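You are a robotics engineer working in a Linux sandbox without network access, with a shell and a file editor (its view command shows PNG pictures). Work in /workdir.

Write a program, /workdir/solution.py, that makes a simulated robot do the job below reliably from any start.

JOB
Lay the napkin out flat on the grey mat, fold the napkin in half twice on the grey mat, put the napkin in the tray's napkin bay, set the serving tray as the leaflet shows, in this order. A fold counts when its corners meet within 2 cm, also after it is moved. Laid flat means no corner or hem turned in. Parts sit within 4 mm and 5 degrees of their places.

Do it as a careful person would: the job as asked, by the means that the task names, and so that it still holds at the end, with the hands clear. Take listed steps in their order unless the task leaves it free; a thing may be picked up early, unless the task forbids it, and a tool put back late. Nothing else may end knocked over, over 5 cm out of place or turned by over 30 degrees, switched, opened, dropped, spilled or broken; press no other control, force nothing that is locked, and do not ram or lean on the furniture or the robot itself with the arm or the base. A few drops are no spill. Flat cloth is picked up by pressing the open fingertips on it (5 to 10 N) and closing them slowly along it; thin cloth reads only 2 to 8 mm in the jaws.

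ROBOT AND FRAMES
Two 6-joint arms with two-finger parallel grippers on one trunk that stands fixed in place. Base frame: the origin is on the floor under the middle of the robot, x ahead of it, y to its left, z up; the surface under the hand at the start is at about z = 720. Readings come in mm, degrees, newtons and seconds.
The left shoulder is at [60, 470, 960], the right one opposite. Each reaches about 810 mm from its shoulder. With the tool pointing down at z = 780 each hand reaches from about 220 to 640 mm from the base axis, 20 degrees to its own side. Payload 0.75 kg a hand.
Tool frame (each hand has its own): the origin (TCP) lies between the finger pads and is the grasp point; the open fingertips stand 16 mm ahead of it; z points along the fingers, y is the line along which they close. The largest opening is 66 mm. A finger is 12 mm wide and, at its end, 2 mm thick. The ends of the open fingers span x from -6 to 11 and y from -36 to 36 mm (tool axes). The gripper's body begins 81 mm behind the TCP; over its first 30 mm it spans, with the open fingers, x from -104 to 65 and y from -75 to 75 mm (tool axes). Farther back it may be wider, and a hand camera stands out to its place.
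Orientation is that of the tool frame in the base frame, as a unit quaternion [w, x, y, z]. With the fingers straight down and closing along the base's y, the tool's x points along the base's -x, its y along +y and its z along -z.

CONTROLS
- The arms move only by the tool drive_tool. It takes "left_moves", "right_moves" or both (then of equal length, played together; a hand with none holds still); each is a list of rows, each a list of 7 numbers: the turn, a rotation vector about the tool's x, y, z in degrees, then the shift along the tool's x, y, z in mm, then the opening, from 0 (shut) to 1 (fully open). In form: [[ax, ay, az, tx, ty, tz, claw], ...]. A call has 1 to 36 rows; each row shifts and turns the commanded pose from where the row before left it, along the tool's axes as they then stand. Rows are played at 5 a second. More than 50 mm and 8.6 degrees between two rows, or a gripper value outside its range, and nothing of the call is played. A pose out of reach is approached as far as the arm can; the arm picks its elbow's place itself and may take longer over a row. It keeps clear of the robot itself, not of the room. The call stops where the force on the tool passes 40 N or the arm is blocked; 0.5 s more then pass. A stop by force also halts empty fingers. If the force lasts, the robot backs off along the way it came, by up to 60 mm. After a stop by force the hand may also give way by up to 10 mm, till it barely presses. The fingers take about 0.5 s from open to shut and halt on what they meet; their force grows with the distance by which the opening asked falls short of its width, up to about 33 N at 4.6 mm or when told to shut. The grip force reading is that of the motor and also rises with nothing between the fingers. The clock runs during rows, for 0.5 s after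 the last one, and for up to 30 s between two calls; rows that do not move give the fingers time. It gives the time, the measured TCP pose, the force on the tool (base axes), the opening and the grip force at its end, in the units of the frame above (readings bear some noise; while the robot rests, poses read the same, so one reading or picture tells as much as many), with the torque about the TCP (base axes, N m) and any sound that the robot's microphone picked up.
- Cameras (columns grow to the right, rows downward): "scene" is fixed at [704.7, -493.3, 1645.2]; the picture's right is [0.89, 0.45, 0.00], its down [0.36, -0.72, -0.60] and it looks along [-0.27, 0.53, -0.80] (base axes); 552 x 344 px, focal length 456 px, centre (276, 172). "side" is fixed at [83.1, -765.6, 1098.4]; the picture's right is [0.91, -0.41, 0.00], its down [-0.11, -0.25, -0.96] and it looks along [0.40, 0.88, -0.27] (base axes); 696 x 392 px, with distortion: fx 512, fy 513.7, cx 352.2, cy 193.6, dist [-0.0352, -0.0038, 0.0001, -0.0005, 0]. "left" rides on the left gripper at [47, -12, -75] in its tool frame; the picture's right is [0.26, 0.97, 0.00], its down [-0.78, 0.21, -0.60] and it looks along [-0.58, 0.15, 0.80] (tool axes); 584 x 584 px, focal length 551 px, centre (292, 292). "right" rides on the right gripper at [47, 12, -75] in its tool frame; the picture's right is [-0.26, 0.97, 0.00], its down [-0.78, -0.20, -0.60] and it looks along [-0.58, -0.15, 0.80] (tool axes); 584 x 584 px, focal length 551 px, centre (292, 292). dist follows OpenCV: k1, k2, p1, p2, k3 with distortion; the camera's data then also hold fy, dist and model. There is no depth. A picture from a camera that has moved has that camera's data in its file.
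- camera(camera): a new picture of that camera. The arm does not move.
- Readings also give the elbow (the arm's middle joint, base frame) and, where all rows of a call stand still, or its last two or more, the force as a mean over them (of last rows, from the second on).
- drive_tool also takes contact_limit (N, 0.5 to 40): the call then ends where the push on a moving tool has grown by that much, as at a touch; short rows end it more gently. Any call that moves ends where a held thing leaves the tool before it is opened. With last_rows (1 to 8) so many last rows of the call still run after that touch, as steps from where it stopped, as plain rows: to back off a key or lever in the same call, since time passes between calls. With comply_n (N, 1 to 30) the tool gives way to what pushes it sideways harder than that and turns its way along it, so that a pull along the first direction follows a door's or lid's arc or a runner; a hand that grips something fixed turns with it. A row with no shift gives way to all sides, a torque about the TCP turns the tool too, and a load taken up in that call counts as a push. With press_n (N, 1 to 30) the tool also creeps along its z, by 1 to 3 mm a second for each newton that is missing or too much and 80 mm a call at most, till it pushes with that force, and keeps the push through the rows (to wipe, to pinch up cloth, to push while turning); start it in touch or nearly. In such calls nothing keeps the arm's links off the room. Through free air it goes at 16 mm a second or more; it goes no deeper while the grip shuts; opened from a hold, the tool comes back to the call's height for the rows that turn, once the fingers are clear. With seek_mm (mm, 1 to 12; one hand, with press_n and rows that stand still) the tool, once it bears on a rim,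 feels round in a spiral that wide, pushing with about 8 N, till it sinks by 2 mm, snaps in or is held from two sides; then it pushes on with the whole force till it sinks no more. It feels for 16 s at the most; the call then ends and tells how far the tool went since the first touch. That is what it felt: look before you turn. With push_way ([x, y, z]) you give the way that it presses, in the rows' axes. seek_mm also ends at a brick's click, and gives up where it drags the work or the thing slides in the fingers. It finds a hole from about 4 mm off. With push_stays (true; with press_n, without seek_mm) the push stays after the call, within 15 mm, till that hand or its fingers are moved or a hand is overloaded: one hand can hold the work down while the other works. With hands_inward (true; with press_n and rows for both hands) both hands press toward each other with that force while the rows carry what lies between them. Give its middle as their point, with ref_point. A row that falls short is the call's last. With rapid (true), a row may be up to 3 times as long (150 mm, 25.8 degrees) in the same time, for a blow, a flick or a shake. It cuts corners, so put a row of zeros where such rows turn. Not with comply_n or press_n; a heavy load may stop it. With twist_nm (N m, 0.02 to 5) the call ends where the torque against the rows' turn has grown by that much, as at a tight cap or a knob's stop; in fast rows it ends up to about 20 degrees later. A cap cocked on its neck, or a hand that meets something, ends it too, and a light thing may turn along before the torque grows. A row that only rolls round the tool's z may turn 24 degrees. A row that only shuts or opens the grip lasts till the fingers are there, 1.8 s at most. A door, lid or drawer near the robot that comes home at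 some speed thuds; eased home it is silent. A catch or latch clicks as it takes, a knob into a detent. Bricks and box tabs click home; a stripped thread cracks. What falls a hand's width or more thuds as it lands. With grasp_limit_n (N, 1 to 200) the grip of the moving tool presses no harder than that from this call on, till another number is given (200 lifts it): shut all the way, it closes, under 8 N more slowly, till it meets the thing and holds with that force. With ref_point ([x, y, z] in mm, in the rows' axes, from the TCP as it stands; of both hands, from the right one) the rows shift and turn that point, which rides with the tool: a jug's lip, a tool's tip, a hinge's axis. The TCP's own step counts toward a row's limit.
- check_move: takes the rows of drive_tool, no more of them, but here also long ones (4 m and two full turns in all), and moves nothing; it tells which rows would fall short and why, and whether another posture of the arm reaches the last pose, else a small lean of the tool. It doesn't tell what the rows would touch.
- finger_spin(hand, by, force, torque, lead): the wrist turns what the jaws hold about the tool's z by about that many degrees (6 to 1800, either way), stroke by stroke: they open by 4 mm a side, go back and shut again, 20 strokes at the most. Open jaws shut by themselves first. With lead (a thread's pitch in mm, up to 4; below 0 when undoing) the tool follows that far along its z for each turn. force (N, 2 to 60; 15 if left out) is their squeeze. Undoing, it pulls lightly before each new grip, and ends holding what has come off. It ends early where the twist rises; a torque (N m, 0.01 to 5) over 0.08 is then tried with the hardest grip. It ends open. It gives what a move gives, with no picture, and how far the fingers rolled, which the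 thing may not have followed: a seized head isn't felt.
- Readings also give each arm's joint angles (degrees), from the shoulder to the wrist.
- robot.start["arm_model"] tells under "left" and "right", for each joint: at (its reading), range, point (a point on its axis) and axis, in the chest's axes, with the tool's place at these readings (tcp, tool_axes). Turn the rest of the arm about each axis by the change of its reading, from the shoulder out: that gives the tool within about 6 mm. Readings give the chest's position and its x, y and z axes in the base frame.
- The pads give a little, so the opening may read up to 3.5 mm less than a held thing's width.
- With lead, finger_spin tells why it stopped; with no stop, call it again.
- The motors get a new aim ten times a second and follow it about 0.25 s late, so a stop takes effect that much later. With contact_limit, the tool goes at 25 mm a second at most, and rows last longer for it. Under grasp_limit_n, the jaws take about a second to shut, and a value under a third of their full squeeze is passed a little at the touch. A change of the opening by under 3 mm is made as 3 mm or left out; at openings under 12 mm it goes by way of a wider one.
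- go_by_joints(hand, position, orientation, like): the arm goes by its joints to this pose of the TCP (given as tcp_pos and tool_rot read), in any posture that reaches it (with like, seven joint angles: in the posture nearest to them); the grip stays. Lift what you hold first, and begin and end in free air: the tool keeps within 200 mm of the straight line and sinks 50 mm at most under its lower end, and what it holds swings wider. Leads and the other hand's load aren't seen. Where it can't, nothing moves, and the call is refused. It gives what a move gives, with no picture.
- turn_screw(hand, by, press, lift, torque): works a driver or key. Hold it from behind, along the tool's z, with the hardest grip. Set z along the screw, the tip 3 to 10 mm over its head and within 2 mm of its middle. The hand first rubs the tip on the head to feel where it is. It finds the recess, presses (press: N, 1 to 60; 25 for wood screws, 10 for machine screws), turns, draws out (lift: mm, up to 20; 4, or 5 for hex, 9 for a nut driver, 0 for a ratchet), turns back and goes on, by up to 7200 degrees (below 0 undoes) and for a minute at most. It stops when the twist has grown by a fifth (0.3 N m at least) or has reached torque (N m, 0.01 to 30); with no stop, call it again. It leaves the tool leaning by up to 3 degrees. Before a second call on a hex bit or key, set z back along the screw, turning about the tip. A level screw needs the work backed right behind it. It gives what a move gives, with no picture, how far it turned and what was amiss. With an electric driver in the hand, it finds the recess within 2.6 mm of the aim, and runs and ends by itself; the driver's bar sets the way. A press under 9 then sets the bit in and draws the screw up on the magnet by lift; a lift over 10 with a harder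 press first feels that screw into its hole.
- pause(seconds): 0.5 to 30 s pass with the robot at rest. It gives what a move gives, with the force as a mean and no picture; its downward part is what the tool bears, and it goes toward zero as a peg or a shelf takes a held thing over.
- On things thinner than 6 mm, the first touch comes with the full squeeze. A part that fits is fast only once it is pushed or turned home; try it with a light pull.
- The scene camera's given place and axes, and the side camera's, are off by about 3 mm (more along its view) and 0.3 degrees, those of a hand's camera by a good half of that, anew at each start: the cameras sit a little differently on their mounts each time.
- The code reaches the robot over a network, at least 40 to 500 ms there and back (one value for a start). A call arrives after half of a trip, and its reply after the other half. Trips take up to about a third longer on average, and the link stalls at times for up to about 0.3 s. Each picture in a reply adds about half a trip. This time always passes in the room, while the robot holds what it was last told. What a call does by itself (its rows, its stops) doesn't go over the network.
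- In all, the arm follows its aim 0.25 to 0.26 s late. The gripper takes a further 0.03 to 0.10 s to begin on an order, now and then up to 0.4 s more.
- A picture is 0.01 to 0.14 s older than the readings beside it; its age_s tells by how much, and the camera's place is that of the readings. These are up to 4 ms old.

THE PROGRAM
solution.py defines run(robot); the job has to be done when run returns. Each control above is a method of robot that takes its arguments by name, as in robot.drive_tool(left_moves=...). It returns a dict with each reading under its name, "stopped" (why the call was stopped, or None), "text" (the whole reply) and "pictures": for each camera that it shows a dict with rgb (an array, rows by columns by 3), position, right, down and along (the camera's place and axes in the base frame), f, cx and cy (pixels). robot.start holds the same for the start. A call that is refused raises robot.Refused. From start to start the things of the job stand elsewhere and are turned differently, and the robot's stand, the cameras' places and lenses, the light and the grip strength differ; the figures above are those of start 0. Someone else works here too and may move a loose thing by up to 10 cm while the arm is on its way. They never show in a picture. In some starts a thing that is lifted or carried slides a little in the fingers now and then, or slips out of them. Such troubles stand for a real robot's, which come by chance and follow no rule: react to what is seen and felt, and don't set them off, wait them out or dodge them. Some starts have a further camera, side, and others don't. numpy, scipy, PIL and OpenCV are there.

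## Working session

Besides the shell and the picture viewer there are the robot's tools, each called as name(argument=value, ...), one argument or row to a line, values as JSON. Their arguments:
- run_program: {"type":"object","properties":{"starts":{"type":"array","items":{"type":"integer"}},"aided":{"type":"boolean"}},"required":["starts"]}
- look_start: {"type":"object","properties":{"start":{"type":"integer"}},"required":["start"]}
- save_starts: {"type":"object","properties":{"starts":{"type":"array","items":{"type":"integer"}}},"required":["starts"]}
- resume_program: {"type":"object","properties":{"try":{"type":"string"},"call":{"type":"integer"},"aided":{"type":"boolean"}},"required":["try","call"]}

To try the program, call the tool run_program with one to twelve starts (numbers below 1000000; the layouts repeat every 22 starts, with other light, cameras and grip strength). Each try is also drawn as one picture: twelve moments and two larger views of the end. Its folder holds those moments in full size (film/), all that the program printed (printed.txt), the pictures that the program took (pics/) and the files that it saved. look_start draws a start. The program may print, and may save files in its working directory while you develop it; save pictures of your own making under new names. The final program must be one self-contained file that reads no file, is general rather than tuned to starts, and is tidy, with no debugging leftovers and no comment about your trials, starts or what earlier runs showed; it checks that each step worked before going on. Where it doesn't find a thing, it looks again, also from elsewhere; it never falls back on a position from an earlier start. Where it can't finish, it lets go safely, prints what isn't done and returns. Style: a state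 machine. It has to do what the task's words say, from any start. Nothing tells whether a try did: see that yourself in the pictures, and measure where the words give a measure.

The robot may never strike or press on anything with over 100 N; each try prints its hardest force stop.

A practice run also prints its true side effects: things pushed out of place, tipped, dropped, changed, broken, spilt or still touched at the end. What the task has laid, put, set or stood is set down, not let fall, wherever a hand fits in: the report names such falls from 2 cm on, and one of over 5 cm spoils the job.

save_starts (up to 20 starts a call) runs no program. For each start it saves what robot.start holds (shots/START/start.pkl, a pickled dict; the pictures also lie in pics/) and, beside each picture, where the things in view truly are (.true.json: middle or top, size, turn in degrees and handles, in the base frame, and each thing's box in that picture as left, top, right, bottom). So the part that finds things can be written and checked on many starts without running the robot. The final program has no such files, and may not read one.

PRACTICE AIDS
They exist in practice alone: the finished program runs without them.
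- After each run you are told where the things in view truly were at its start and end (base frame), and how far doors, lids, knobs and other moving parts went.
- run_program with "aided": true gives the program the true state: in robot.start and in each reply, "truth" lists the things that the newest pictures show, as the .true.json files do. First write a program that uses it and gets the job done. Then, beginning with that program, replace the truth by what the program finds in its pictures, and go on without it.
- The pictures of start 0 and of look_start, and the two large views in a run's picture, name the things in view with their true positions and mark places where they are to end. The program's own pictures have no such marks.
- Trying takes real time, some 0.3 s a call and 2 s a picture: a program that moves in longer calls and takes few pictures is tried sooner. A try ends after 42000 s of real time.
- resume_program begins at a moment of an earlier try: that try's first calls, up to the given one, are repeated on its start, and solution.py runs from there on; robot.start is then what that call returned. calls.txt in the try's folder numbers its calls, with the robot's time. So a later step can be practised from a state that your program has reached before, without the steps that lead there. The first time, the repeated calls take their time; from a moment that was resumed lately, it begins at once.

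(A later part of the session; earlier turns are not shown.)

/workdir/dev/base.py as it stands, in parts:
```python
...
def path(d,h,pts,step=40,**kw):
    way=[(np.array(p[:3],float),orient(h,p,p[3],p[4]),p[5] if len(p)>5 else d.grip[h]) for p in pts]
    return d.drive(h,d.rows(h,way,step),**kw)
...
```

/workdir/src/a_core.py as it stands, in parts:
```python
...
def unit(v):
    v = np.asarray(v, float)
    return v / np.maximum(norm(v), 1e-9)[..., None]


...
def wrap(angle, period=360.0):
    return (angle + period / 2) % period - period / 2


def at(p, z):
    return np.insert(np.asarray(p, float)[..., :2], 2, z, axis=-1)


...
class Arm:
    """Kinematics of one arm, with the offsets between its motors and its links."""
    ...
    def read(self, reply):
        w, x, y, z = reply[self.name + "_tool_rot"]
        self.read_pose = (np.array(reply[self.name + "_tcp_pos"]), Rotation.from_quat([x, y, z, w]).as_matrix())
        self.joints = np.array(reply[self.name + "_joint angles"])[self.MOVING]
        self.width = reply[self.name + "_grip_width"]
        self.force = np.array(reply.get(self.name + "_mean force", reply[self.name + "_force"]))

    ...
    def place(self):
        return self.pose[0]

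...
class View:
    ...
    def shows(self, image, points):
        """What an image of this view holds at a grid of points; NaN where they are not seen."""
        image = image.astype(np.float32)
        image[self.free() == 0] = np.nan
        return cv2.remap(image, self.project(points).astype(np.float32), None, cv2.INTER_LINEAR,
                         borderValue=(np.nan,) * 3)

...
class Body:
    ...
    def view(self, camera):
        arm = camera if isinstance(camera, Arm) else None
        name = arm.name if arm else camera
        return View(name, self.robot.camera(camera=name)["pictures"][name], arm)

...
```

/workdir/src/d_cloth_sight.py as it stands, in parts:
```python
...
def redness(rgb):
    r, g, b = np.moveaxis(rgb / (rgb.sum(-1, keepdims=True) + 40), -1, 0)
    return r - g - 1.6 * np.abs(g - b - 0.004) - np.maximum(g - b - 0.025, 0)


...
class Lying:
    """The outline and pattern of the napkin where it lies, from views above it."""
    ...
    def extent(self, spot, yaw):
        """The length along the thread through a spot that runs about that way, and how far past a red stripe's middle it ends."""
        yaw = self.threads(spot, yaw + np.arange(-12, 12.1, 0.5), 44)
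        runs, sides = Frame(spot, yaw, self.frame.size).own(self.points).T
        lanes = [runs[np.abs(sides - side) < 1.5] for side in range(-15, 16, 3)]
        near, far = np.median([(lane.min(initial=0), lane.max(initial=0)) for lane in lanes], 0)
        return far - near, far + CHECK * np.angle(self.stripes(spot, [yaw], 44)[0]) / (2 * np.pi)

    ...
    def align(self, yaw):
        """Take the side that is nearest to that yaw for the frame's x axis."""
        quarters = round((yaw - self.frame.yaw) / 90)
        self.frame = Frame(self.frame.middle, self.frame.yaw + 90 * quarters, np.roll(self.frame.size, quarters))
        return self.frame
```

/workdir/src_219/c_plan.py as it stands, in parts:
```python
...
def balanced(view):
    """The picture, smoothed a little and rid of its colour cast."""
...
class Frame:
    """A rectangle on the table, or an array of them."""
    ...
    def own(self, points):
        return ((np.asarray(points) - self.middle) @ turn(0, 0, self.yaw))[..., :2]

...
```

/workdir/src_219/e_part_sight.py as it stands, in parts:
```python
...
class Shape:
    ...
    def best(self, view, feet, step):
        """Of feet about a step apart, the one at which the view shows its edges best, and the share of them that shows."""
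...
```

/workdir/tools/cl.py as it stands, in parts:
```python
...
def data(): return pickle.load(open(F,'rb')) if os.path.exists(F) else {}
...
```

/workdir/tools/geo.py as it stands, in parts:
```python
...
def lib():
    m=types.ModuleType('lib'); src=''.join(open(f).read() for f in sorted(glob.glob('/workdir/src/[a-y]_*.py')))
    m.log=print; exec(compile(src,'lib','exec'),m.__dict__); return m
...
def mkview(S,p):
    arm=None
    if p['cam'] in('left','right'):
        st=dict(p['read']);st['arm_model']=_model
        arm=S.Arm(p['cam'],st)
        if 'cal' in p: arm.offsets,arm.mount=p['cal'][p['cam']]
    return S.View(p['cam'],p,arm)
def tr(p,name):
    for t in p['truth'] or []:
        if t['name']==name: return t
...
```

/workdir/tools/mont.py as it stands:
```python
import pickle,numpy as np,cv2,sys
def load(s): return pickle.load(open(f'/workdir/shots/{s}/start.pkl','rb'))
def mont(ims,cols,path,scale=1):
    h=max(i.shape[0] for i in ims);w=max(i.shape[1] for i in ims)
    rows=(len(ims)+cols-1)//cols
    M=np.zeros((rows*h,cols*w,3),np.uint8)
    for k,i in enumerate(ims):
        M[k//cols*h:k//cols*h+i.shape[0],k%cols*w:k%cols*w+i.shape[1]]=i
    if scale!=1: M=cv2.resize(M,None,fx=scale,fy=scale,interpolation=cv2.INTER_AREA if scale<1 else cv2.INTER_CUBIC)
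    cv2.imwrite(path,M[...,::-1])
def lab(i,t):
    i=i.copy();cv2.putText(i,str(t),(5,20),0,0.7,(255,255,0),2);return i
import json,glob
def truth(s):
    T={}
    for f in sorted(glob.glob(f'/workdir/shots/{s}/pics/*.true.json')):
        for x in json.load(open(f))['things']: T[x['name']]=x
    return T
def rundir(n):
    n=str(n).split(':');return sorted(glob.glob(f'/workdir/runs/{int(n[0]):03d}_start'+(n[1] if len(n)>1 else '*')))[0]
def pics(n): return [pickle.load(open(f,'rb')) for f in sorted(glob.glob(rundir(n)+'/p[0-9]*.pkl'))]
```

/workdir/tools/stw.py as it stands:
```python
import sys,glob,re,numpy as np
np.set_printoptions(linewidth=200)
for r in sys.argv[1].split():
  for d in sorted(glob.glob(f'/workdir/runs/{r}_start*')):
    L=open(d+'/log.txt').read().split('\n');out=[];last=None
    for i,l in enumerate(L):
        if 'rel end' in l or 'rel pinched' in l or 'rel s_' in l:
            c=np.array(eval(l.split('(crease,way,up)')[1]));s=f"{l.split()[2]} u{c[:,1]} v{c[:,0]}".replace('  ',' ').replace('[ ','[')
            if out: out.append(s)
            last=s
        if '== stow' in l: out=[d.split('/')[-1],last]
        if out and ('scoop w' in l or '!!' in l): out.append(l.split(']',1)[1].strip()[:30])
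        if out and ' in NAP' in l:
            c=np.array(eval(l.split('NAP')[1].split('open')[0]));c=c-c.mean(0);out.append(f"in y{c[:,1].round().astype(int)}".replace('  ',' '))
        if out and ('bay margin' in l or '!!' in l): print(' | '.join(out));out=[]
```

View /workdir/view/m.png

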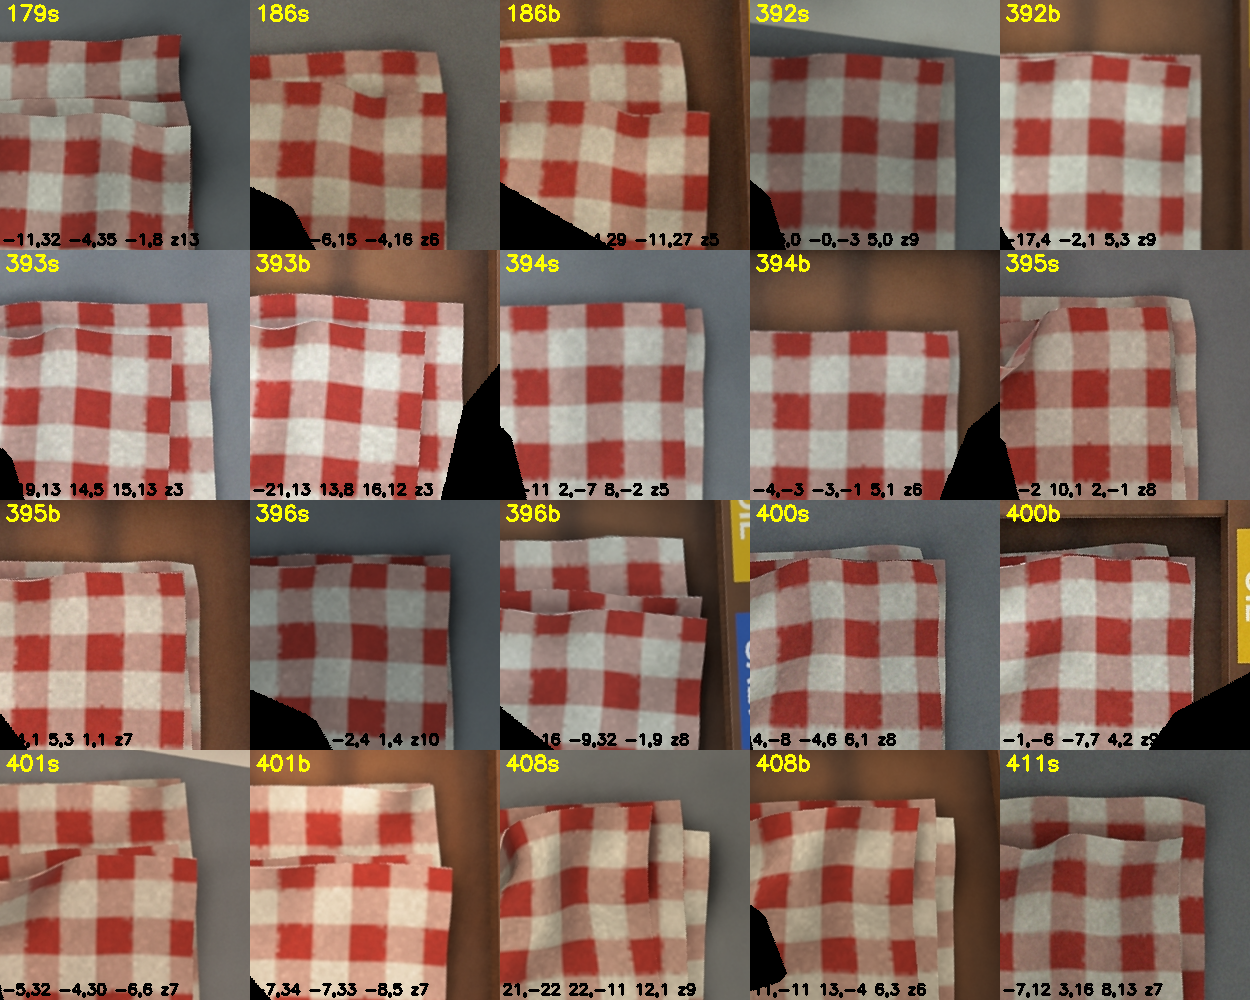

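```bash
cd /workdir; sed -n '/^def plan/,/^class Frame/p' src/c_plan.py; sed -n '/    def shows/,/^$/p' src/a_core.py; cat > tools/ce.py <<'E'
import sys;sys.path.insert(0,'/workdir/tools')
from cl import *
import warnings;warnings.simplefilter('ignore')
S=lib();D=data();K=sorted(k for k in D if str(k[0]) in sys.argv[1]);C=S.CHECK
def corner(view,f,lv,red):
    """top corner in the frame and protrusions"""
    R=S.redness(S.balanced(view));best=None;st=np.arange(-110.,25);h=f.size/2
    t=np.arange(-44.,-1);w=np.clip(3*np.cos((t+2.5)/C*2*np.pi),-1,1)*(1 if red else -1)/2+.5;T=(0.07*(w[:,None]+w)+0.09*w[:,None]*w).astype(np.float32)
    for a in range(-10,11,2):
        g=S.Frame(f.place(h[0],-h[1]),f.yaw+a,f.size);im=np.nan_to_num(view.shows(R,g.place(st[:,None],-st,lv))).astype(np.float32)
        m=cv2.matchTemplate(im,T,cv2.TM_CCOEFF_NORMED)[66-26:66+4,66-26:66+4];i=np.unravel_index(m.argmax(),m.shape)
        if best is None or m.max()>best[0]: best=m.max(),a,np.array(i)-26,im
    q,a,p,im=best;pink=cv2.morphologyEx((im>0.028).astype(np.uint8),cv2.MORPH_OPEN,np.ones((2,2)));i,j=p+110
    ends=lambda M:np.percentile((M*np.arange(len(M))[:,None]).max(0),80)
    return q,a,p,ends(pink[:,j-40:j])-i,ends(pink[i-40:i].T)-j
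for k in K:
    e=D[k];c=e['c']
    if np.ptp(c,axis=0).max()>45: continue
    V=[mkview(S,pickle.load(open(f,'rb'))) for f in e['files']];lv=725+6*(e['state']=='check_bay');N=S.Lying(V[:4]+V[3:4]*3,lv);f=N.align(e['napkin_yaw'])
    o=(f.own(c)-f.own(c[3]))*[1,-1];spot=f.place(f.size[0]/2-48,48-f.size[1]/2);red=e['red_hems']['right']
    L,bu=N.extent(spot,f.yaw);W,bv=N.extent(spot,f.yaw-90);bu,bv=S.wrap(np.array([bu,bv])-10-(0 if red else C/2),C)+10
    q,a,p,pu,pv=corner(V[-1],f,lv,red)
    print(f"{k[1]}{e['state'][6]} u: true {o[:,0].max():.0f} old {bu:.0f} new {pu:.0f} | v: {o[:,1].max():.0f} old {bv:.0f} new {pv:.0f} | q{q:.2f} a{a} | hid u {o[0,0]:.0f},{o[1,0]:.0f} L{L:.0f} | v {o[0,1]:.0f},{o[1,1]:.0f} W{W:.0f}")
E
python3 tools/ce.py 220
```

```text
def plan(level):
    """A grid of points over the table: rows run along x, columns along y."""
    cells = np.moveaxis(np.indices(PLAN_CELLS), 0, -1)
    return np.dstack([PLAN_CORNER + cells * CELL, np.full(PLAN_CELLS, level)])


def mosaic(views, images, points):
    """What most of the views show at the points."""
    with warnings.catch_warnings(action="ignore"):
        return np.nanmedian([view.shows(image, points) for view, image in zip(views, images)], 0)


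def disc(size):
    size = max(int(size), 1) | 1
    return cv2.getStructuringElement(cv2.MORPH_ELLIPSE, (size, size))


def smoothed(layer, reach):
    """The mean of the known cells round each cell of a plan."""
    known = np.isfinite(layer)
    total, weight = (cv2.GaussianBlur(np.where(known, values, 0).astype(np.float32), (0, 0), reach / CELL) for values in (layer, 1))
    return total / np.where(weight > 0, weight, np.nan)


def balanced(view):
    """The picture, smoothed a little and rid of its colour cast."""
    rgb = cv2.GaussianBlur(view.rgb.astype(np.float32), (0, 0), 0.9)
    pixels = rgb[view.free() > 0][::7]
    pixels = pixels[(pixels.max(1) < 245) & (pixels.min(1) > 45) & (pixels.min(1) > 0.72 * pixels.max(1))]
    cast = np.median(pixels / pixels.mean(1, keepdims=True), 0) if len(pixels) > 500 else 1.0
    return rgb / np.float32(cast)


class Frame:
    def shows(self, image, points):
        """What an image of this view holds at a grid of points; NaN where they are not seen."""
        image = image.astype(np.float32)
        image[self.free() == 0] = np.nan
        return cv2.remap(image, self.project(points).astype(np.float32), None, cv2.INTER_LINEAR,
                         borderValue=(np.nan,) * 3)

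179s u: true 32 old 5 new -9 | v: 2 old 16 new 16 | q0.65 a-4 | hid u 29,32 L199 | v -8,-0 W189
179s u: true 35 old 2 new -10 | v: -0 old -2 new 17 | q0.67 a-6 | hid u 32,35 L202 | v -11,-4 W189
186s u: true 12 old 11 new 14 | v: 3 old 6 new 6 | q0.87 a-2 | hid u 5,8 L197 | v -4,-5 W192
186s u: true 11 old 12 new 13 | v: 4 old 6 new 6 | q0.88 a0 | hid u 7,10 L192 | v 3,2 W186
186s u: true 10 old 11 new 13 | v: 3 old 5 new 5 | q0.88 a0 | hid u 6,9 L191 | v 2,2 W187
186s u: true 16 old 15 new 15 | v: -0 old 2 new 30 | q0.91 a-6 | hid u 12,15 L190 | v -5,-6 W188
186b u: true 30 old 0 new 1 | v: -0 old 1 new 26 | q0.85 a-2 | hid u 30,29 L197 | v -14,-14 W198
392s u: true 10 old 8 new 9 | v: 3 old 6 new 5 | q0.90 a-4 | hid u 10,6 L195 | v -23,-7 W197
392s u: true 0 old 3 new 2 | v: 5 old 8 new 7 | q0.98 a-4 | hid u 0,-3 L191 | v -15,-0 W187
392b u: true 4 old 4 new 4 | v: 5 old 8 new 6 | q0.97 a-4 | hid u 4,1 L190 | v -17,-2 W190
393s u: true 13 old 13 new 13 | v: 15 old 17 new 15 | q0.95 a-4 | hid u 13,5 L187 | v -19,14 W200
393b u: true 13 old 13 new 12 | v: 16 old 18 new 16 | q0.96 a-4 | hid u 13,8 L191 | v -21,13 W202
394s u: true 0 old -3 new 2 | v: 2 old 10 new 4 | q0.82 a-2 | hid u -9,-3 L189 | v -5,-5 W189
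394s u: true 0 old 3 new 1 | v: 8 old 8 new 8 | q0.97 a0 | hid u -11,-7 L191 | v 2,2 W189
394b u: true 1 old 3 new 2 | v: 5 old 6 new 6 | q0.97 a-2 | hid u -2,0 L191 | v -3,-3 W191
394b u: true 1 old 8 new 1 | v: 5 old 7 new 4 | q0.97 a0 | hid u -3,-1 L194 | v -4,-3 W193
395s u: true 1 old 7 new 2 | v: 5 old 15 new 4 | q0.88 a0 | hid u -3,1 L190 | v -8,2 W193
395s u: true 1 old 4 new 5 | v: 10 old 11 new 11 | q0.97 a2 | hid u -2,1 L188 | v 0,10 W186
395b u: true 3 old 6 new 5 | v: 5 old 8 new 6 | q0.98 a0 | hid u 1,3 L190 | v -4,5 W188
395b u: true 3 old 6 new 4 | v: 5 old 8 new 6 | q0.97 a0 | hid u 1,3 L190 | v -4,5 W188
396s u: true 4 old 7 new 5 | v: 4 old 16 new 2 | q0.91 a2 | hid u -11,4 L190 | v -25,-0 W192
396s u: true 5 old 5 new 5 | v: 1 old 2 new 1 | q0.96 a-2 | hid u -11,3 L188 | v -27,-3 W187
396s u: true 4 old 4 new 4 | v: 1 old 2 new 1 | q0.96 a-2 | hid u -12,4 L187 | v -27,-2 W187
396b u: true 32 old 0 new 28 | v: -0 old 2 new 5 | q0.68 a6 | hid u 16,32 L199 | v -31,-9 W196
400s u: true 6 old 3 new 7 | v: 7 old 2 new 5 | q0.94 a4 | hid u -8,6 L188 | v 4,-4 W185
400s u: true 6 old 4 new 6 | v: 6 old 2 new 3 | q0.95 a0 | hid u -8,6 L188 | v 4,-4 W186
400b u: true 7 old 4 new 5 | v: 4 old 0 new 1 | q0.95 a0 | hid u -6,7 L188 | v -1,-7 W184
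401s u: true 30 old 1 new 28 | v: -0 old 18 new 1 | q0.84 a-2 | hid u 30,27 L195 | v -9,-7 W192
401s u: true 32 old -2 new 30 | v: -0 old 1 new 3 | q0.87 a4 | hid u 32,30 L198 | v -5,-4 W188
401b u: true 34 old 4 new 29 | v: -0 old 1 new 6 | q0.64 a10 | hid u 34,33 L203 | v -7,-7 W191
408s u: true 4 old 7 new 2 | v: 16 old 20 new 18 | q0.71 a-2 | hid u -23,-12 L189 | v 15,16 W187
408s u: true 1 old 3 new 3 | v: 22 old 21 new 23 | q0.89 a0 | hid u -22,-11 L189 | v 21,22 W188
408b u: true 4 old 4 new 5 | v: 13 old 16 new 17 | q0.87 a-4 | hid u -10,-5 L188 | v 10,13 W194
408b u: true 3 old 3 new 3 | v: 13 old 15 new 15 | q0.93 a-2 | hid u -11,-4 L190 | v 11,13 W190
411s u: true 17 old 23 new 16 | v: 10 old 12 new 12 | q0.87 a2 | hid u 13,17 L193 | v -7,3 W195
411s u: true 16 old 16 new 17 | v: 8 old 11 new 10 | q0.93 a-2 | hid u 12,16 L190 | v -7,3 W194
```

```bash
cd /workdir; cat > /tmp/l1.py <<'E'
import sys;sys.path.insert(0,'/workdir/tools')
from geo import *
ims=[]
for rid in ('220:179','220:411','219:334','220:400','220:401','220:408'):
    for p in pics(rid):
        if p['tag'] in('arch!','lifted') and p['state'] in('take_end','fold_second'):
            ims.append(lab(cv2.resize(p['rgb'][::-1,::-1],(210,210),interpolation=cv2.INTER_AREA),f"{rid[4:]} {p['tag'][0]} {p['read']['left_grip_width']}"))
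mont(ims,6,'/workdir/view/m.png')
E
python3 /tmp/l1.py; grep -h "   tips " runs/220_start*/log.txt | cut -c1-40 | tr '\n' ' '; for s in 179 401; do grep -E "mouth|toe|scoop w|   tips|rel (start|laid)" runs/220_start$s/log.txt | cut -c1-130 | tail -12; done
```

```text
[251]    tips -16 0 736 378 [557]    tips -18 0 732 385 [315]    tips -18 0 736 380 [306]    tips -19 -1 736 381 [253]    tips -17 4 736 376 [528]    tips -16 -5 738 384 [357]    tips -17 -4 737 383 [385]    tips -18 1 737 377 [238]    tips -22 1 735 386 [385]    tips -18 -9 735 378 [444]    tips -12 2 751 370 [284]    tips -19 1 737 375 [541]    tips -18 3 738 370 [245]    scoop w 1.8
[251]    rel laid (crease,way,up) [[-18, 72, -7], [-23, 68, -7], [51, -208, -7], [-11, 68, 22]]
[251]    tips -16 0 736 378
[272]    toe [ 0.4 -1.   1.2]
[297]    toe [-0.  -0.4  1.2]
[534]    rel start (crease,way,up) [[-1, -190, -6], [1, -180, 4], [3, 186, 4], [-4, 183, -2]]
[543]    mouth [ 3.6 -6.2  0. ] 0.27
[550]    toe [5.  8.  1.1]
[551]    scoop w 2.1
[557]    rel laid (crease,way,up) [[1, -26, 9], [7, -18, 2], [0, 24, -3], [-8, 20, -8]]
[557]    tips -18 0 732 385
[578]    toe [ 0.3 -0.5 -0.2]
[351]    rel start (crease,way,up) [[-1, 187, 0], [-2, 189, -1], [0, -189, -1], [3, -188, 3]]
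[371]    mouth [20.1  2.2  0. ] 0.39
[378]    toe [-0.9 10.1 -0.5]
[379]    scoop w 2.0
[385]    rel laid (crease,way,up) [[-5, 20, -14], [-7, 22, -15], [6, -29, 17], [7, -13, 11]]
[385]    tips -18 -9 735 378
[406]    toe [-2.2 -1.4 -0.7]
[432]    toe [-1.5  9.5  0.6]
[433]    scoop w 2.9
```

View /workdir/view/m.png

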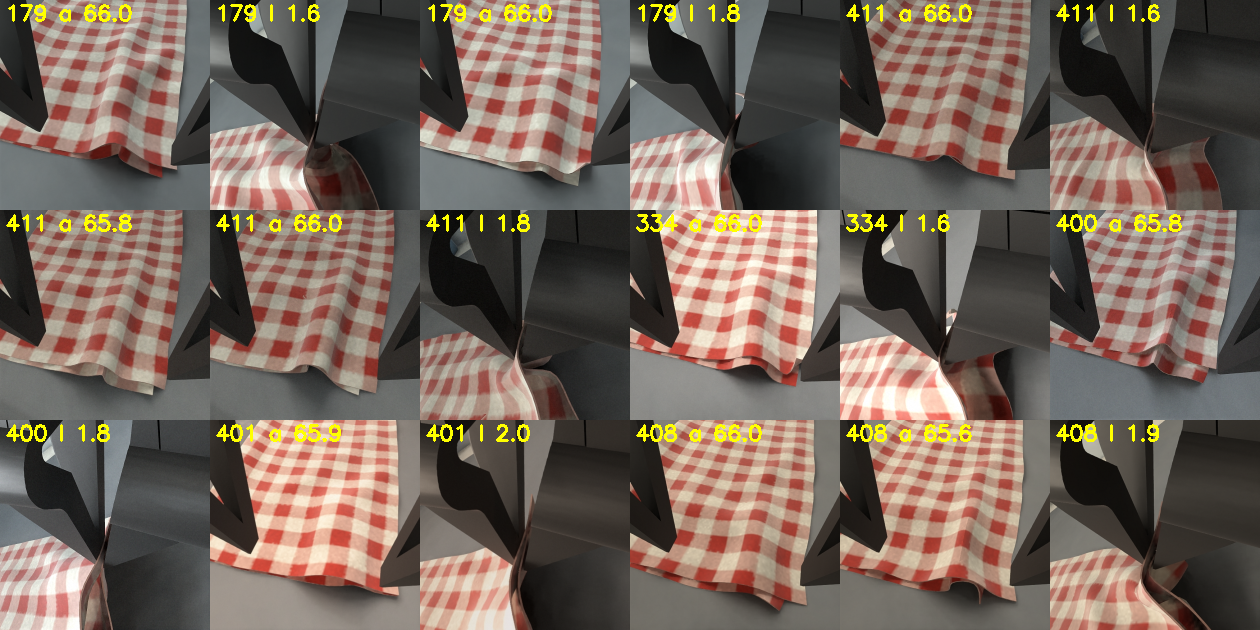

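```bash
cd /workdir; cat > /tmp/l2.py <<'E'
import sys;sys.path.insert(0,'/workdir/tools')
from geo import *
import geo
S=lib()
def arm(p,name='left'):
    st=dict(p['read']);st['arm_model']=geo._model;a=S.Arm(name,st);a.offsets,a.mount=p['cal'][name];a.read(st) if hasattr(a,'read') else None;return a
ims=[]
for r in (218,219,220):
  for d in sorted(glob.glob(f'/workdir/runs/{r}_start*')):
    no=int(d.split('start')[1]);o=None
    for p in pics(f'{r}:{no}'):
        n=tr(p,'napkin')
        if not n: continue
        c=np.array(n['own_corners'],float)
        if p['state']=='settle_strip': c0=c;k=np.argsort(c[:,1]);R,L=k[:2],k[2:];way=S.unit(S.at(c[L].mean(0)-c[R].mean(0),0));M=np.array([np.cross(way,S.UP),way,S.UP]).T
        f=lambda x:','.join(f'{v:.0f}' for v in x@M)
        if p['tag'] in('lifted','nearly','landed') and p['state']=='fold_second':
            a=arm(p)
            if p['tag']=='lifted': o=[no]
            o.append(f"w{a.width} R({f(c[R].mean(0)-a.tips)}) L({f((c-c0)[L].mean(0))})")
            if p['tag']=='landed': tips=a.tips
            if no in(179,401,395,400) and a.width>1.7: ims.append(lab(cv2.resize(p['rgb'][::-1,::-1],(240,240),interpolation=cv2.INTER_AREA),f"{no} {p['tag']}"))
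        if o and p['state']=='check_square':
            print(*o,'end',f(c[R].mean(0)-tips),f"L({f((c-c0)[L].mean(0))})");o=None
            if no in(179,401,395,400) and a.width>1.7: ims.append(cv2.resize(p['rgb'][::-1,::-1][80:-80,80:-80],(240,240),interpolation=cv2.INTER_AREA))
mont(ims,4,'/workdir/view/m.png')
E
python3 /tmp/l2.py
```

```text
190 w1.7 R(36,-6,-7) L(-0,-3,0) w2.0 R(34,7,-3) L(-0,-3,0) w2.0 R(32,5,-2) L(-0,-3,0) end 35,12,-10 L(-0,-3,0)
227 w1.9 R(24,-8,13) L(0,-2,0) w1.9 R(21,13,12) L(0,-2,0) w1.9 R(21,11,15) L(-0,-1,0) end 21,18,-12 L(-0,-1,1)
251 w1.8 R(37,-11,1) L(-0,-3,-0) w2.0 R(38,8,8) L(-0,-3,-0) w2.0 R(37,3,4) L(-0,-2,0) end 40,12,-8 L(-0,-2,-2)
281 w2.2 R(42,-15,4) L(-1,-1,0) w2.0 R(39,16,4) L(-1,-1,0) w2.0 R(41,12,8) L(-2,4,0) end 42,20,-13 L(-2,3,0)
291 w1.8 R(47,-10,-1) L(-0,-3,0) w1.8 R(45,18,-3) L(-0,-3,0) w1.8 R(47,11,1) L(-1,-0,0) end 48,17,-14 L(-1,-1,0)
309 w1.9 R(44,-12,2) L(0,-4,0) w2.0 R(44,10,-2) L(0,-3,0) w2.0 R(46,8,4) L(-2,16,0) end 48,15,-15 L(-2,16,0)
322 w2.0 R(22,1,7) L(-1,-2,0) w2.0 R(18,12,3) L(-1,-2,0) w2.0 R(18,11,3) L(-1,-0,0) end 13,25,-13 L(-1,-0,0)
334 w1.6 R(19,-11,-11) L(0,-1,0) w1.6 R(29,-139,-31) L(0,-1,0) w1.6 R(45,-145,-12) L(-0,-1,0) end 43,-146,-17 L(-0,-1,0)
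339 w2.3 R(43,-19,-4) L(-2,-2,0) w2.1 R(24,-7,-3) L(-2,-2,0) w2.1 R(38,-8,19) L(-2,-1,2) end 54,11,-12 L(-2,-1,-1)
345 w1.8 R(39,-23,-7) L(0,-0,0) w1.8 R(44,12,-3) L(0,-0,0) w1.8 R(46,10,-5) L(-2,5,-1) end 46,14,-18 L(-2,5,-1)
383 w2.1 R(49,-18,3) L(2,-4,0) w2.0 R(41,25,-7) L(1,-4,0) w2.0 R(51,11,2) L(1,-3,0) end 54,14,-16 L(2,-3,0)
179 w1.6 R(35,-5,10) L(2,-4,0) w1.4 R(50,-129,-23) L(2,-4,0) w1.4 R(68,-129,-1) L(1,-2,0) end 65,-126,-14 L(1,-2,0)
179 w1.8 R(22,1,4) L(1,-2,0) w1.8 R(20,9,2) L(1,-2,0) w1.8 R(21,7,7) L(-8,38,-0) end 22,25,-5 L(-9,38,-1)
186 w1.9 R(35,-2,5) L(-0,-2,0) w1.9 R(33,13,-2) L(-0,-2,0) w1.9 R(34,10,-1) L(-2,1,0) end 38,15,-12 L(-2,1,0)
392 w2.0 R(39,-9,3) L(-0,-2,0) w2.0 R(37,11,-7) L(-0,-1,0) w2.0 R(42,4,-2) L(-0,10,0) end 47,12,-11 L(-0,10,0)
393 w2.0 R(51,-17,3) L(-2,1,0) w2.0 R(38,20,-5) L(-2,1,0) w2.0 R(52,9,3) L(-4,3,0) end 53,10,-14 L(-4,3,0)
394 w2.2 R(18,-13,13) L(-1,-1,-0) w1.9 R(23,9,9) L(-1,0,-0) w2.2 R(24,6,10) L(-5,6,-0) end 26,16,-14 L(-5,6,-0)
395 w2.1 R(30,-10,9) L(-1,-2,0) w2.1 R(30,7,7) L(-1,-2,0) w1.8 R(35,5,7) L(-2,0,0) end 34,10,-11 L(-3,1,0)
396 w2.2 R(43,-7,13) L(-1,-1,0) w2.2 R(37,19,8) L(-1,-1,0) w2.2 R(38,17,5) L(-1,11,-0) end 37,24,-6 L(-1,12,-0)
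400 w1.8 R(43,-7,3) L(1,-1,0) w1.8 R(37,19,-3) L(1,-1,0) w1.9 R(41,12,2) L(-1,3,0) end 41,18,-11 L(-1,3,0)
401 w2.0 R(33,-9,12) L(-0,-4,0) w2.0 R(31,14,13) L(-0,-4,0) w2.0 R(31,10,15) L(-12,34,0) end 30,28,-7 L(-12,34,0)
408 w1.9 R(18,-9,6) L(-1,1,-0) w1.9 R(22,4,5) L(-0,2,-1) w1.9 R(22,2,5) L(-1,2,0) end 19,17,-19 L(1,4,-4)
411 w1.6 R(43,-26,-18) L(-1,-5,0) w1.6 R(52,-135,-38) L(-1,-5,0) w1.6 R(73,-140,-12) L(-1,-5,0) end 72,-139,-13 L(-1,-5,0)
411 w1.8 R(31,-24,-7) L(0,0,0) w1.8 R(42,8,-5) L(-0,0,0) w1.8 R(43,-1,-0) L(-2,7,0) end 42,8,-8 L(-2,7,0)
```

View /workdir/view/m.png

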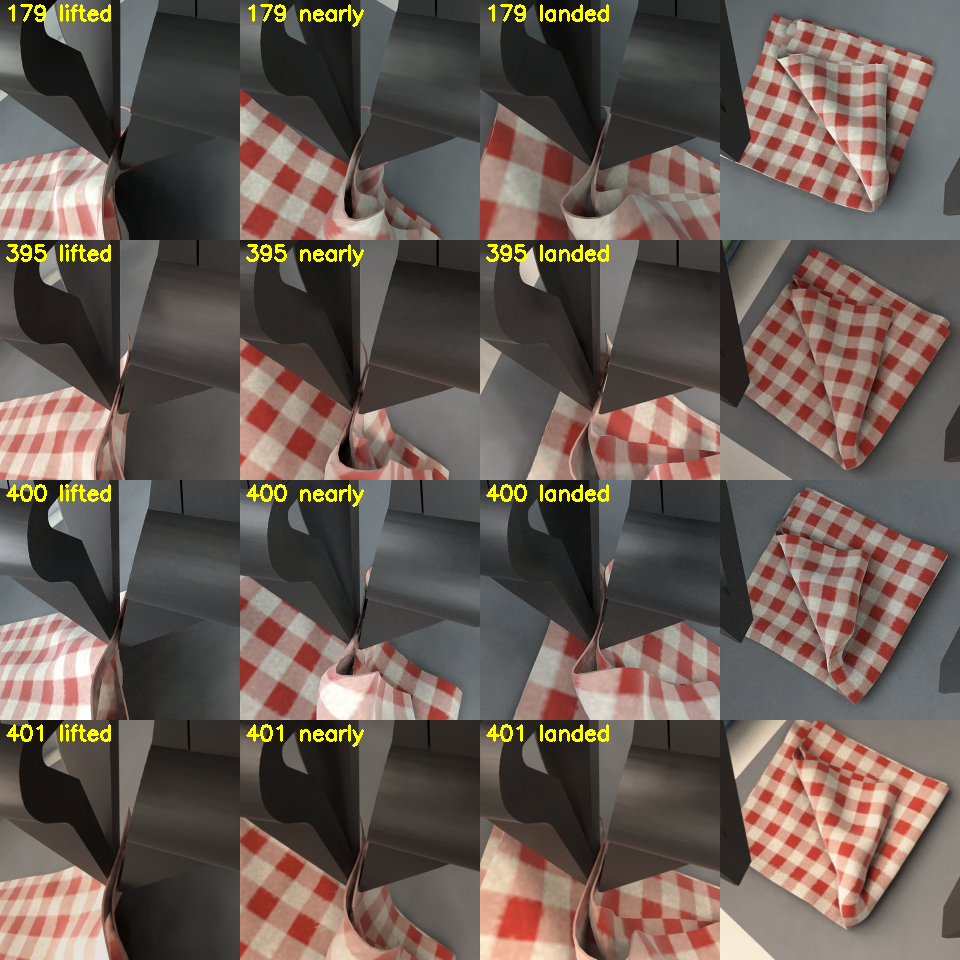

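```bash
cd /workdir; cat > /tmp/l3.py <<'E'
import sys;sys.path.insert(0,'/workdir/tools')
from geo import *
ims=[]
for no in (186,396,392,394,400,401):
    for p in pics(f'220:{no}'):
        if p['tag'] in('scoop','arch!') and p['state']=='stow':
            ims.append(lab(cv2.resize(p['rgb'][::-1,::-1],(240,240),interpolation=cv2.INTER_AREA),f"{no} {p['tag']}"))
mont(ims,5,'/workdir/view/m.png')
E
python3 /tmp/l3.py; python3 tools/stw.py 220 | cut -c1-330; for s in 186 396 392 394 400 401 393 395 408; do awk '/== stow/{p=1} /== check_bay|== recover/{p=0} p' runs/220_start$s/log.txt | grep -E "toe|scoop w|hover" | sed 's/  */ /g; s/^\[[0-9]*\]//' | tr '\n' ' '; echo; done
```

```text
220_start186 | end u[3 0 -7 4] v[0 1 -2 2] | scoop w 0.0 | !! stow the fingers did not ge
220_start186 | end u[3 0 -6 4] v[0 0 -2 1] | scoop w 1.6 | !! stow the fingers did not ge
220_start186 | end u[5  2 -11  5] v[-2 -2 4 0] | scoop w 2.4 | pinched u[5  2 -12  5] v[-2 -2 4 0] | in y[ 8 10 -24  6] | end u[7  8 -22  6] v[-4 -4 10 -2]
220_start392 | end u[-2 1 1 1] v[2 -13  3  8] | scoop w 2.4 | pinched u[-3 1 0 2] v[2 -13  3  8] | in y[ 0 0 -2 3] | end u[-1 2 -2 1] v[2 -13  3  8]
220_start393 | end u[-3 5 -8 5] v[12 12 -2 -22] | scoop w 2.5 | pinched u[-3 5 -8 5] v[12 12 -2 -22] | in y[-2 2 -8 8] | end u[-1 4 -8 5] v[11 14 -2 -23]
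220_start394 | end u[-2 -6 5 3] v[-1 -1 -3 5] | scoop w 3.0 | pinched u[-2 -6 5 3] v[-1 -1 -3 5] | in y[ 0 -1 0 0] | end u[0 -2 0 1] v[-3 -3 0 5]
220_start395 | end u[2 -2 0 -1] v[7 -3 -3 -1] | scoop w 2.4 | pinched u[2 -2 0 -1] v[7 -2 -3 -1] | in y[2 0 0 0] | end u[2 0 -1 0] v[5 -5 -1 0]
220_start396 | end u[4 -11  1  6] v[4 -20  7  8] | scoop w 0.0 | !! stow the fingers did not ge
220_start396 | end u[5 -11  1  5] v[5 -20  7  8] | scoop w 2.2 | pinched u[4 -8 -2 6] v[4 -21  8  8] | in y[ 16  8 -16 -8] | end u[18  2 -14 -5] v[2 -21 10  9]
220_start400 | end u[6 -8 0 1] v[-6 3 -1 5] | scoop w 2.8 | pinched u[6 -8 0 1] v[-6 3 -1 5] | in y[ 6 -7 -1 1] | end u[6 -7 -1 1] v[-6 0 1 5]
220_start401 | end u[13 15 -17 -11] v[0 -1 4 -2] | scoop w 2.9 | pinched u[13 15 -16 -11] v[0 -1 4 -2] | in y[ 15 16 -18 -13] | end u[15 16 -18 -13] v[-2 -2 6 -2]
220_start408 | end u[-3  9  8 -14] v[8 -2 -14  7] | scoop w 2.2 | pinched u[-3  9  8 -14] v[8 -2 -14  7] | in y[-3 6 4 -8] | end u[-2 7 3 -8] v[6 -1 -7 3]
 hover 27 [ 0.2 -0.1 12.1]  hover 12 [-0.5 -0. 0.5]  toe [ 1.6 15.8 0.8]  scoop w 0.0  hover 29 [-1. -0.1 12.1]  hover 12 [-0.1 -0.4 -0.4]  toe [-0.5 17.8 -2.3]  scoop w 1.6  hover 28 [ 0.1 1. 12.3]  hover 12 [-0.5 -0.6 0. ]  toe [ 1.8 17. -0.6]  scoop w 2.4 
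 hover 30 [ 0.6 -0.9 11.5]  hover 12 [ 0.3 -0.7 -0.2]  toe [ 3.4 -5.1 -0.2]  scoop w 0.0  hover 30 [-1.1 0.2 10.2]  hover 10 [ 0.7 -0.4 1. ]  toe [ 1.7 16.9 -1.5]  scoop w 2.2 
 hover 29 [ 0.6 0.3 10.7]  hover 11 [-0.2 -0.3 1.5]  toe [-0.4 16.8 0.3]  scoop w 2.4 
 hover 26 [ 1.5 -1.8 13.8]  hover 14 [-1.1 -0.3 -0.1]  toe [ 5.9 13.1 1.3]  scoop w 3.0 
 hover 27 [ 0.6 -0.2 12. ]  hover 12 [ 0.5 -0.2 0. ]  toe [3.8 8.4 0.8]  scoop w 2.8 
 hover 27 [ 0.4 -1.1 11.5]  hover 11 [ 1.2 -0.1 -0.2]  toe [-1.5 9.5 0.6]  scoop w 2.9 
 hover 28 [ 2.4 -1.2 11.1]  hover 11 [ 0.2 -0.7 0.9]  toe [ 2.7 -1.4 -0.2]  scoop w 2.5 
 hover 28 [ 0.2 -0.5 12.7]  hover 13 [ 0.6 -0.7 0.3]  toe [ 4.1 12.3 1.3]  scoop w 2.4 
 hover 36 [ 1.2 2.3 12. ]  hover 12 [-0.1 0.3 0.1]  toe [ 9.6 13.2 5.2]  scoop w 2.2 
```

View /workdir/view/m.png

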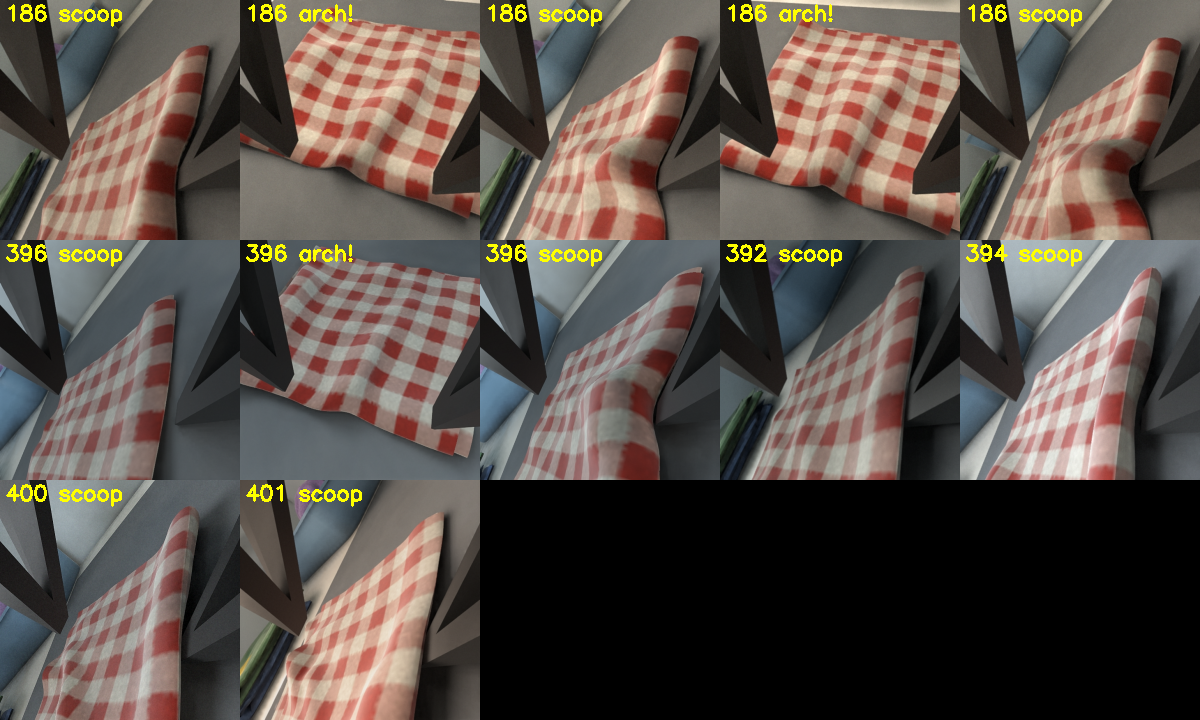

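```bash
cd /workdir; ls; wc -c src/*; cat plan.json; cat mk.sh
```

```text
__pycache__
cmd
dev
go.sh
looks.pkl
mk.sh
old
pics
plan.json
runs
shots
solution.py
squares.pkl
src
src_103
src_130
src_171
src_176
src_182
src_188
src_213
src_214a
src_215a
src_216
src_219
start0
tools
var
view
 33906 src/a_core.py
  3563 src/b_calib.py
  4539 src/c_plan.py
 12139 src/d_cloth_sight.py
  6284 src/e_part_sight.py
 40030 src/f_cloth.py
 21599 src/g_parts.py
  5792 src/h_job.py
  6590 src/z_dev.py
134442 total
{"all":{"troubles":30,"real":2700,"until":"find_parts","bay":0,"square":30},"queue":[]}
cd /workdir; F=""; for n in "$@"; do F="$F dev/$n.py"; done; cat src/[a-y]_*.py src/z_dev.py $F > solution.py; python3 -m py_compile solution.py
```

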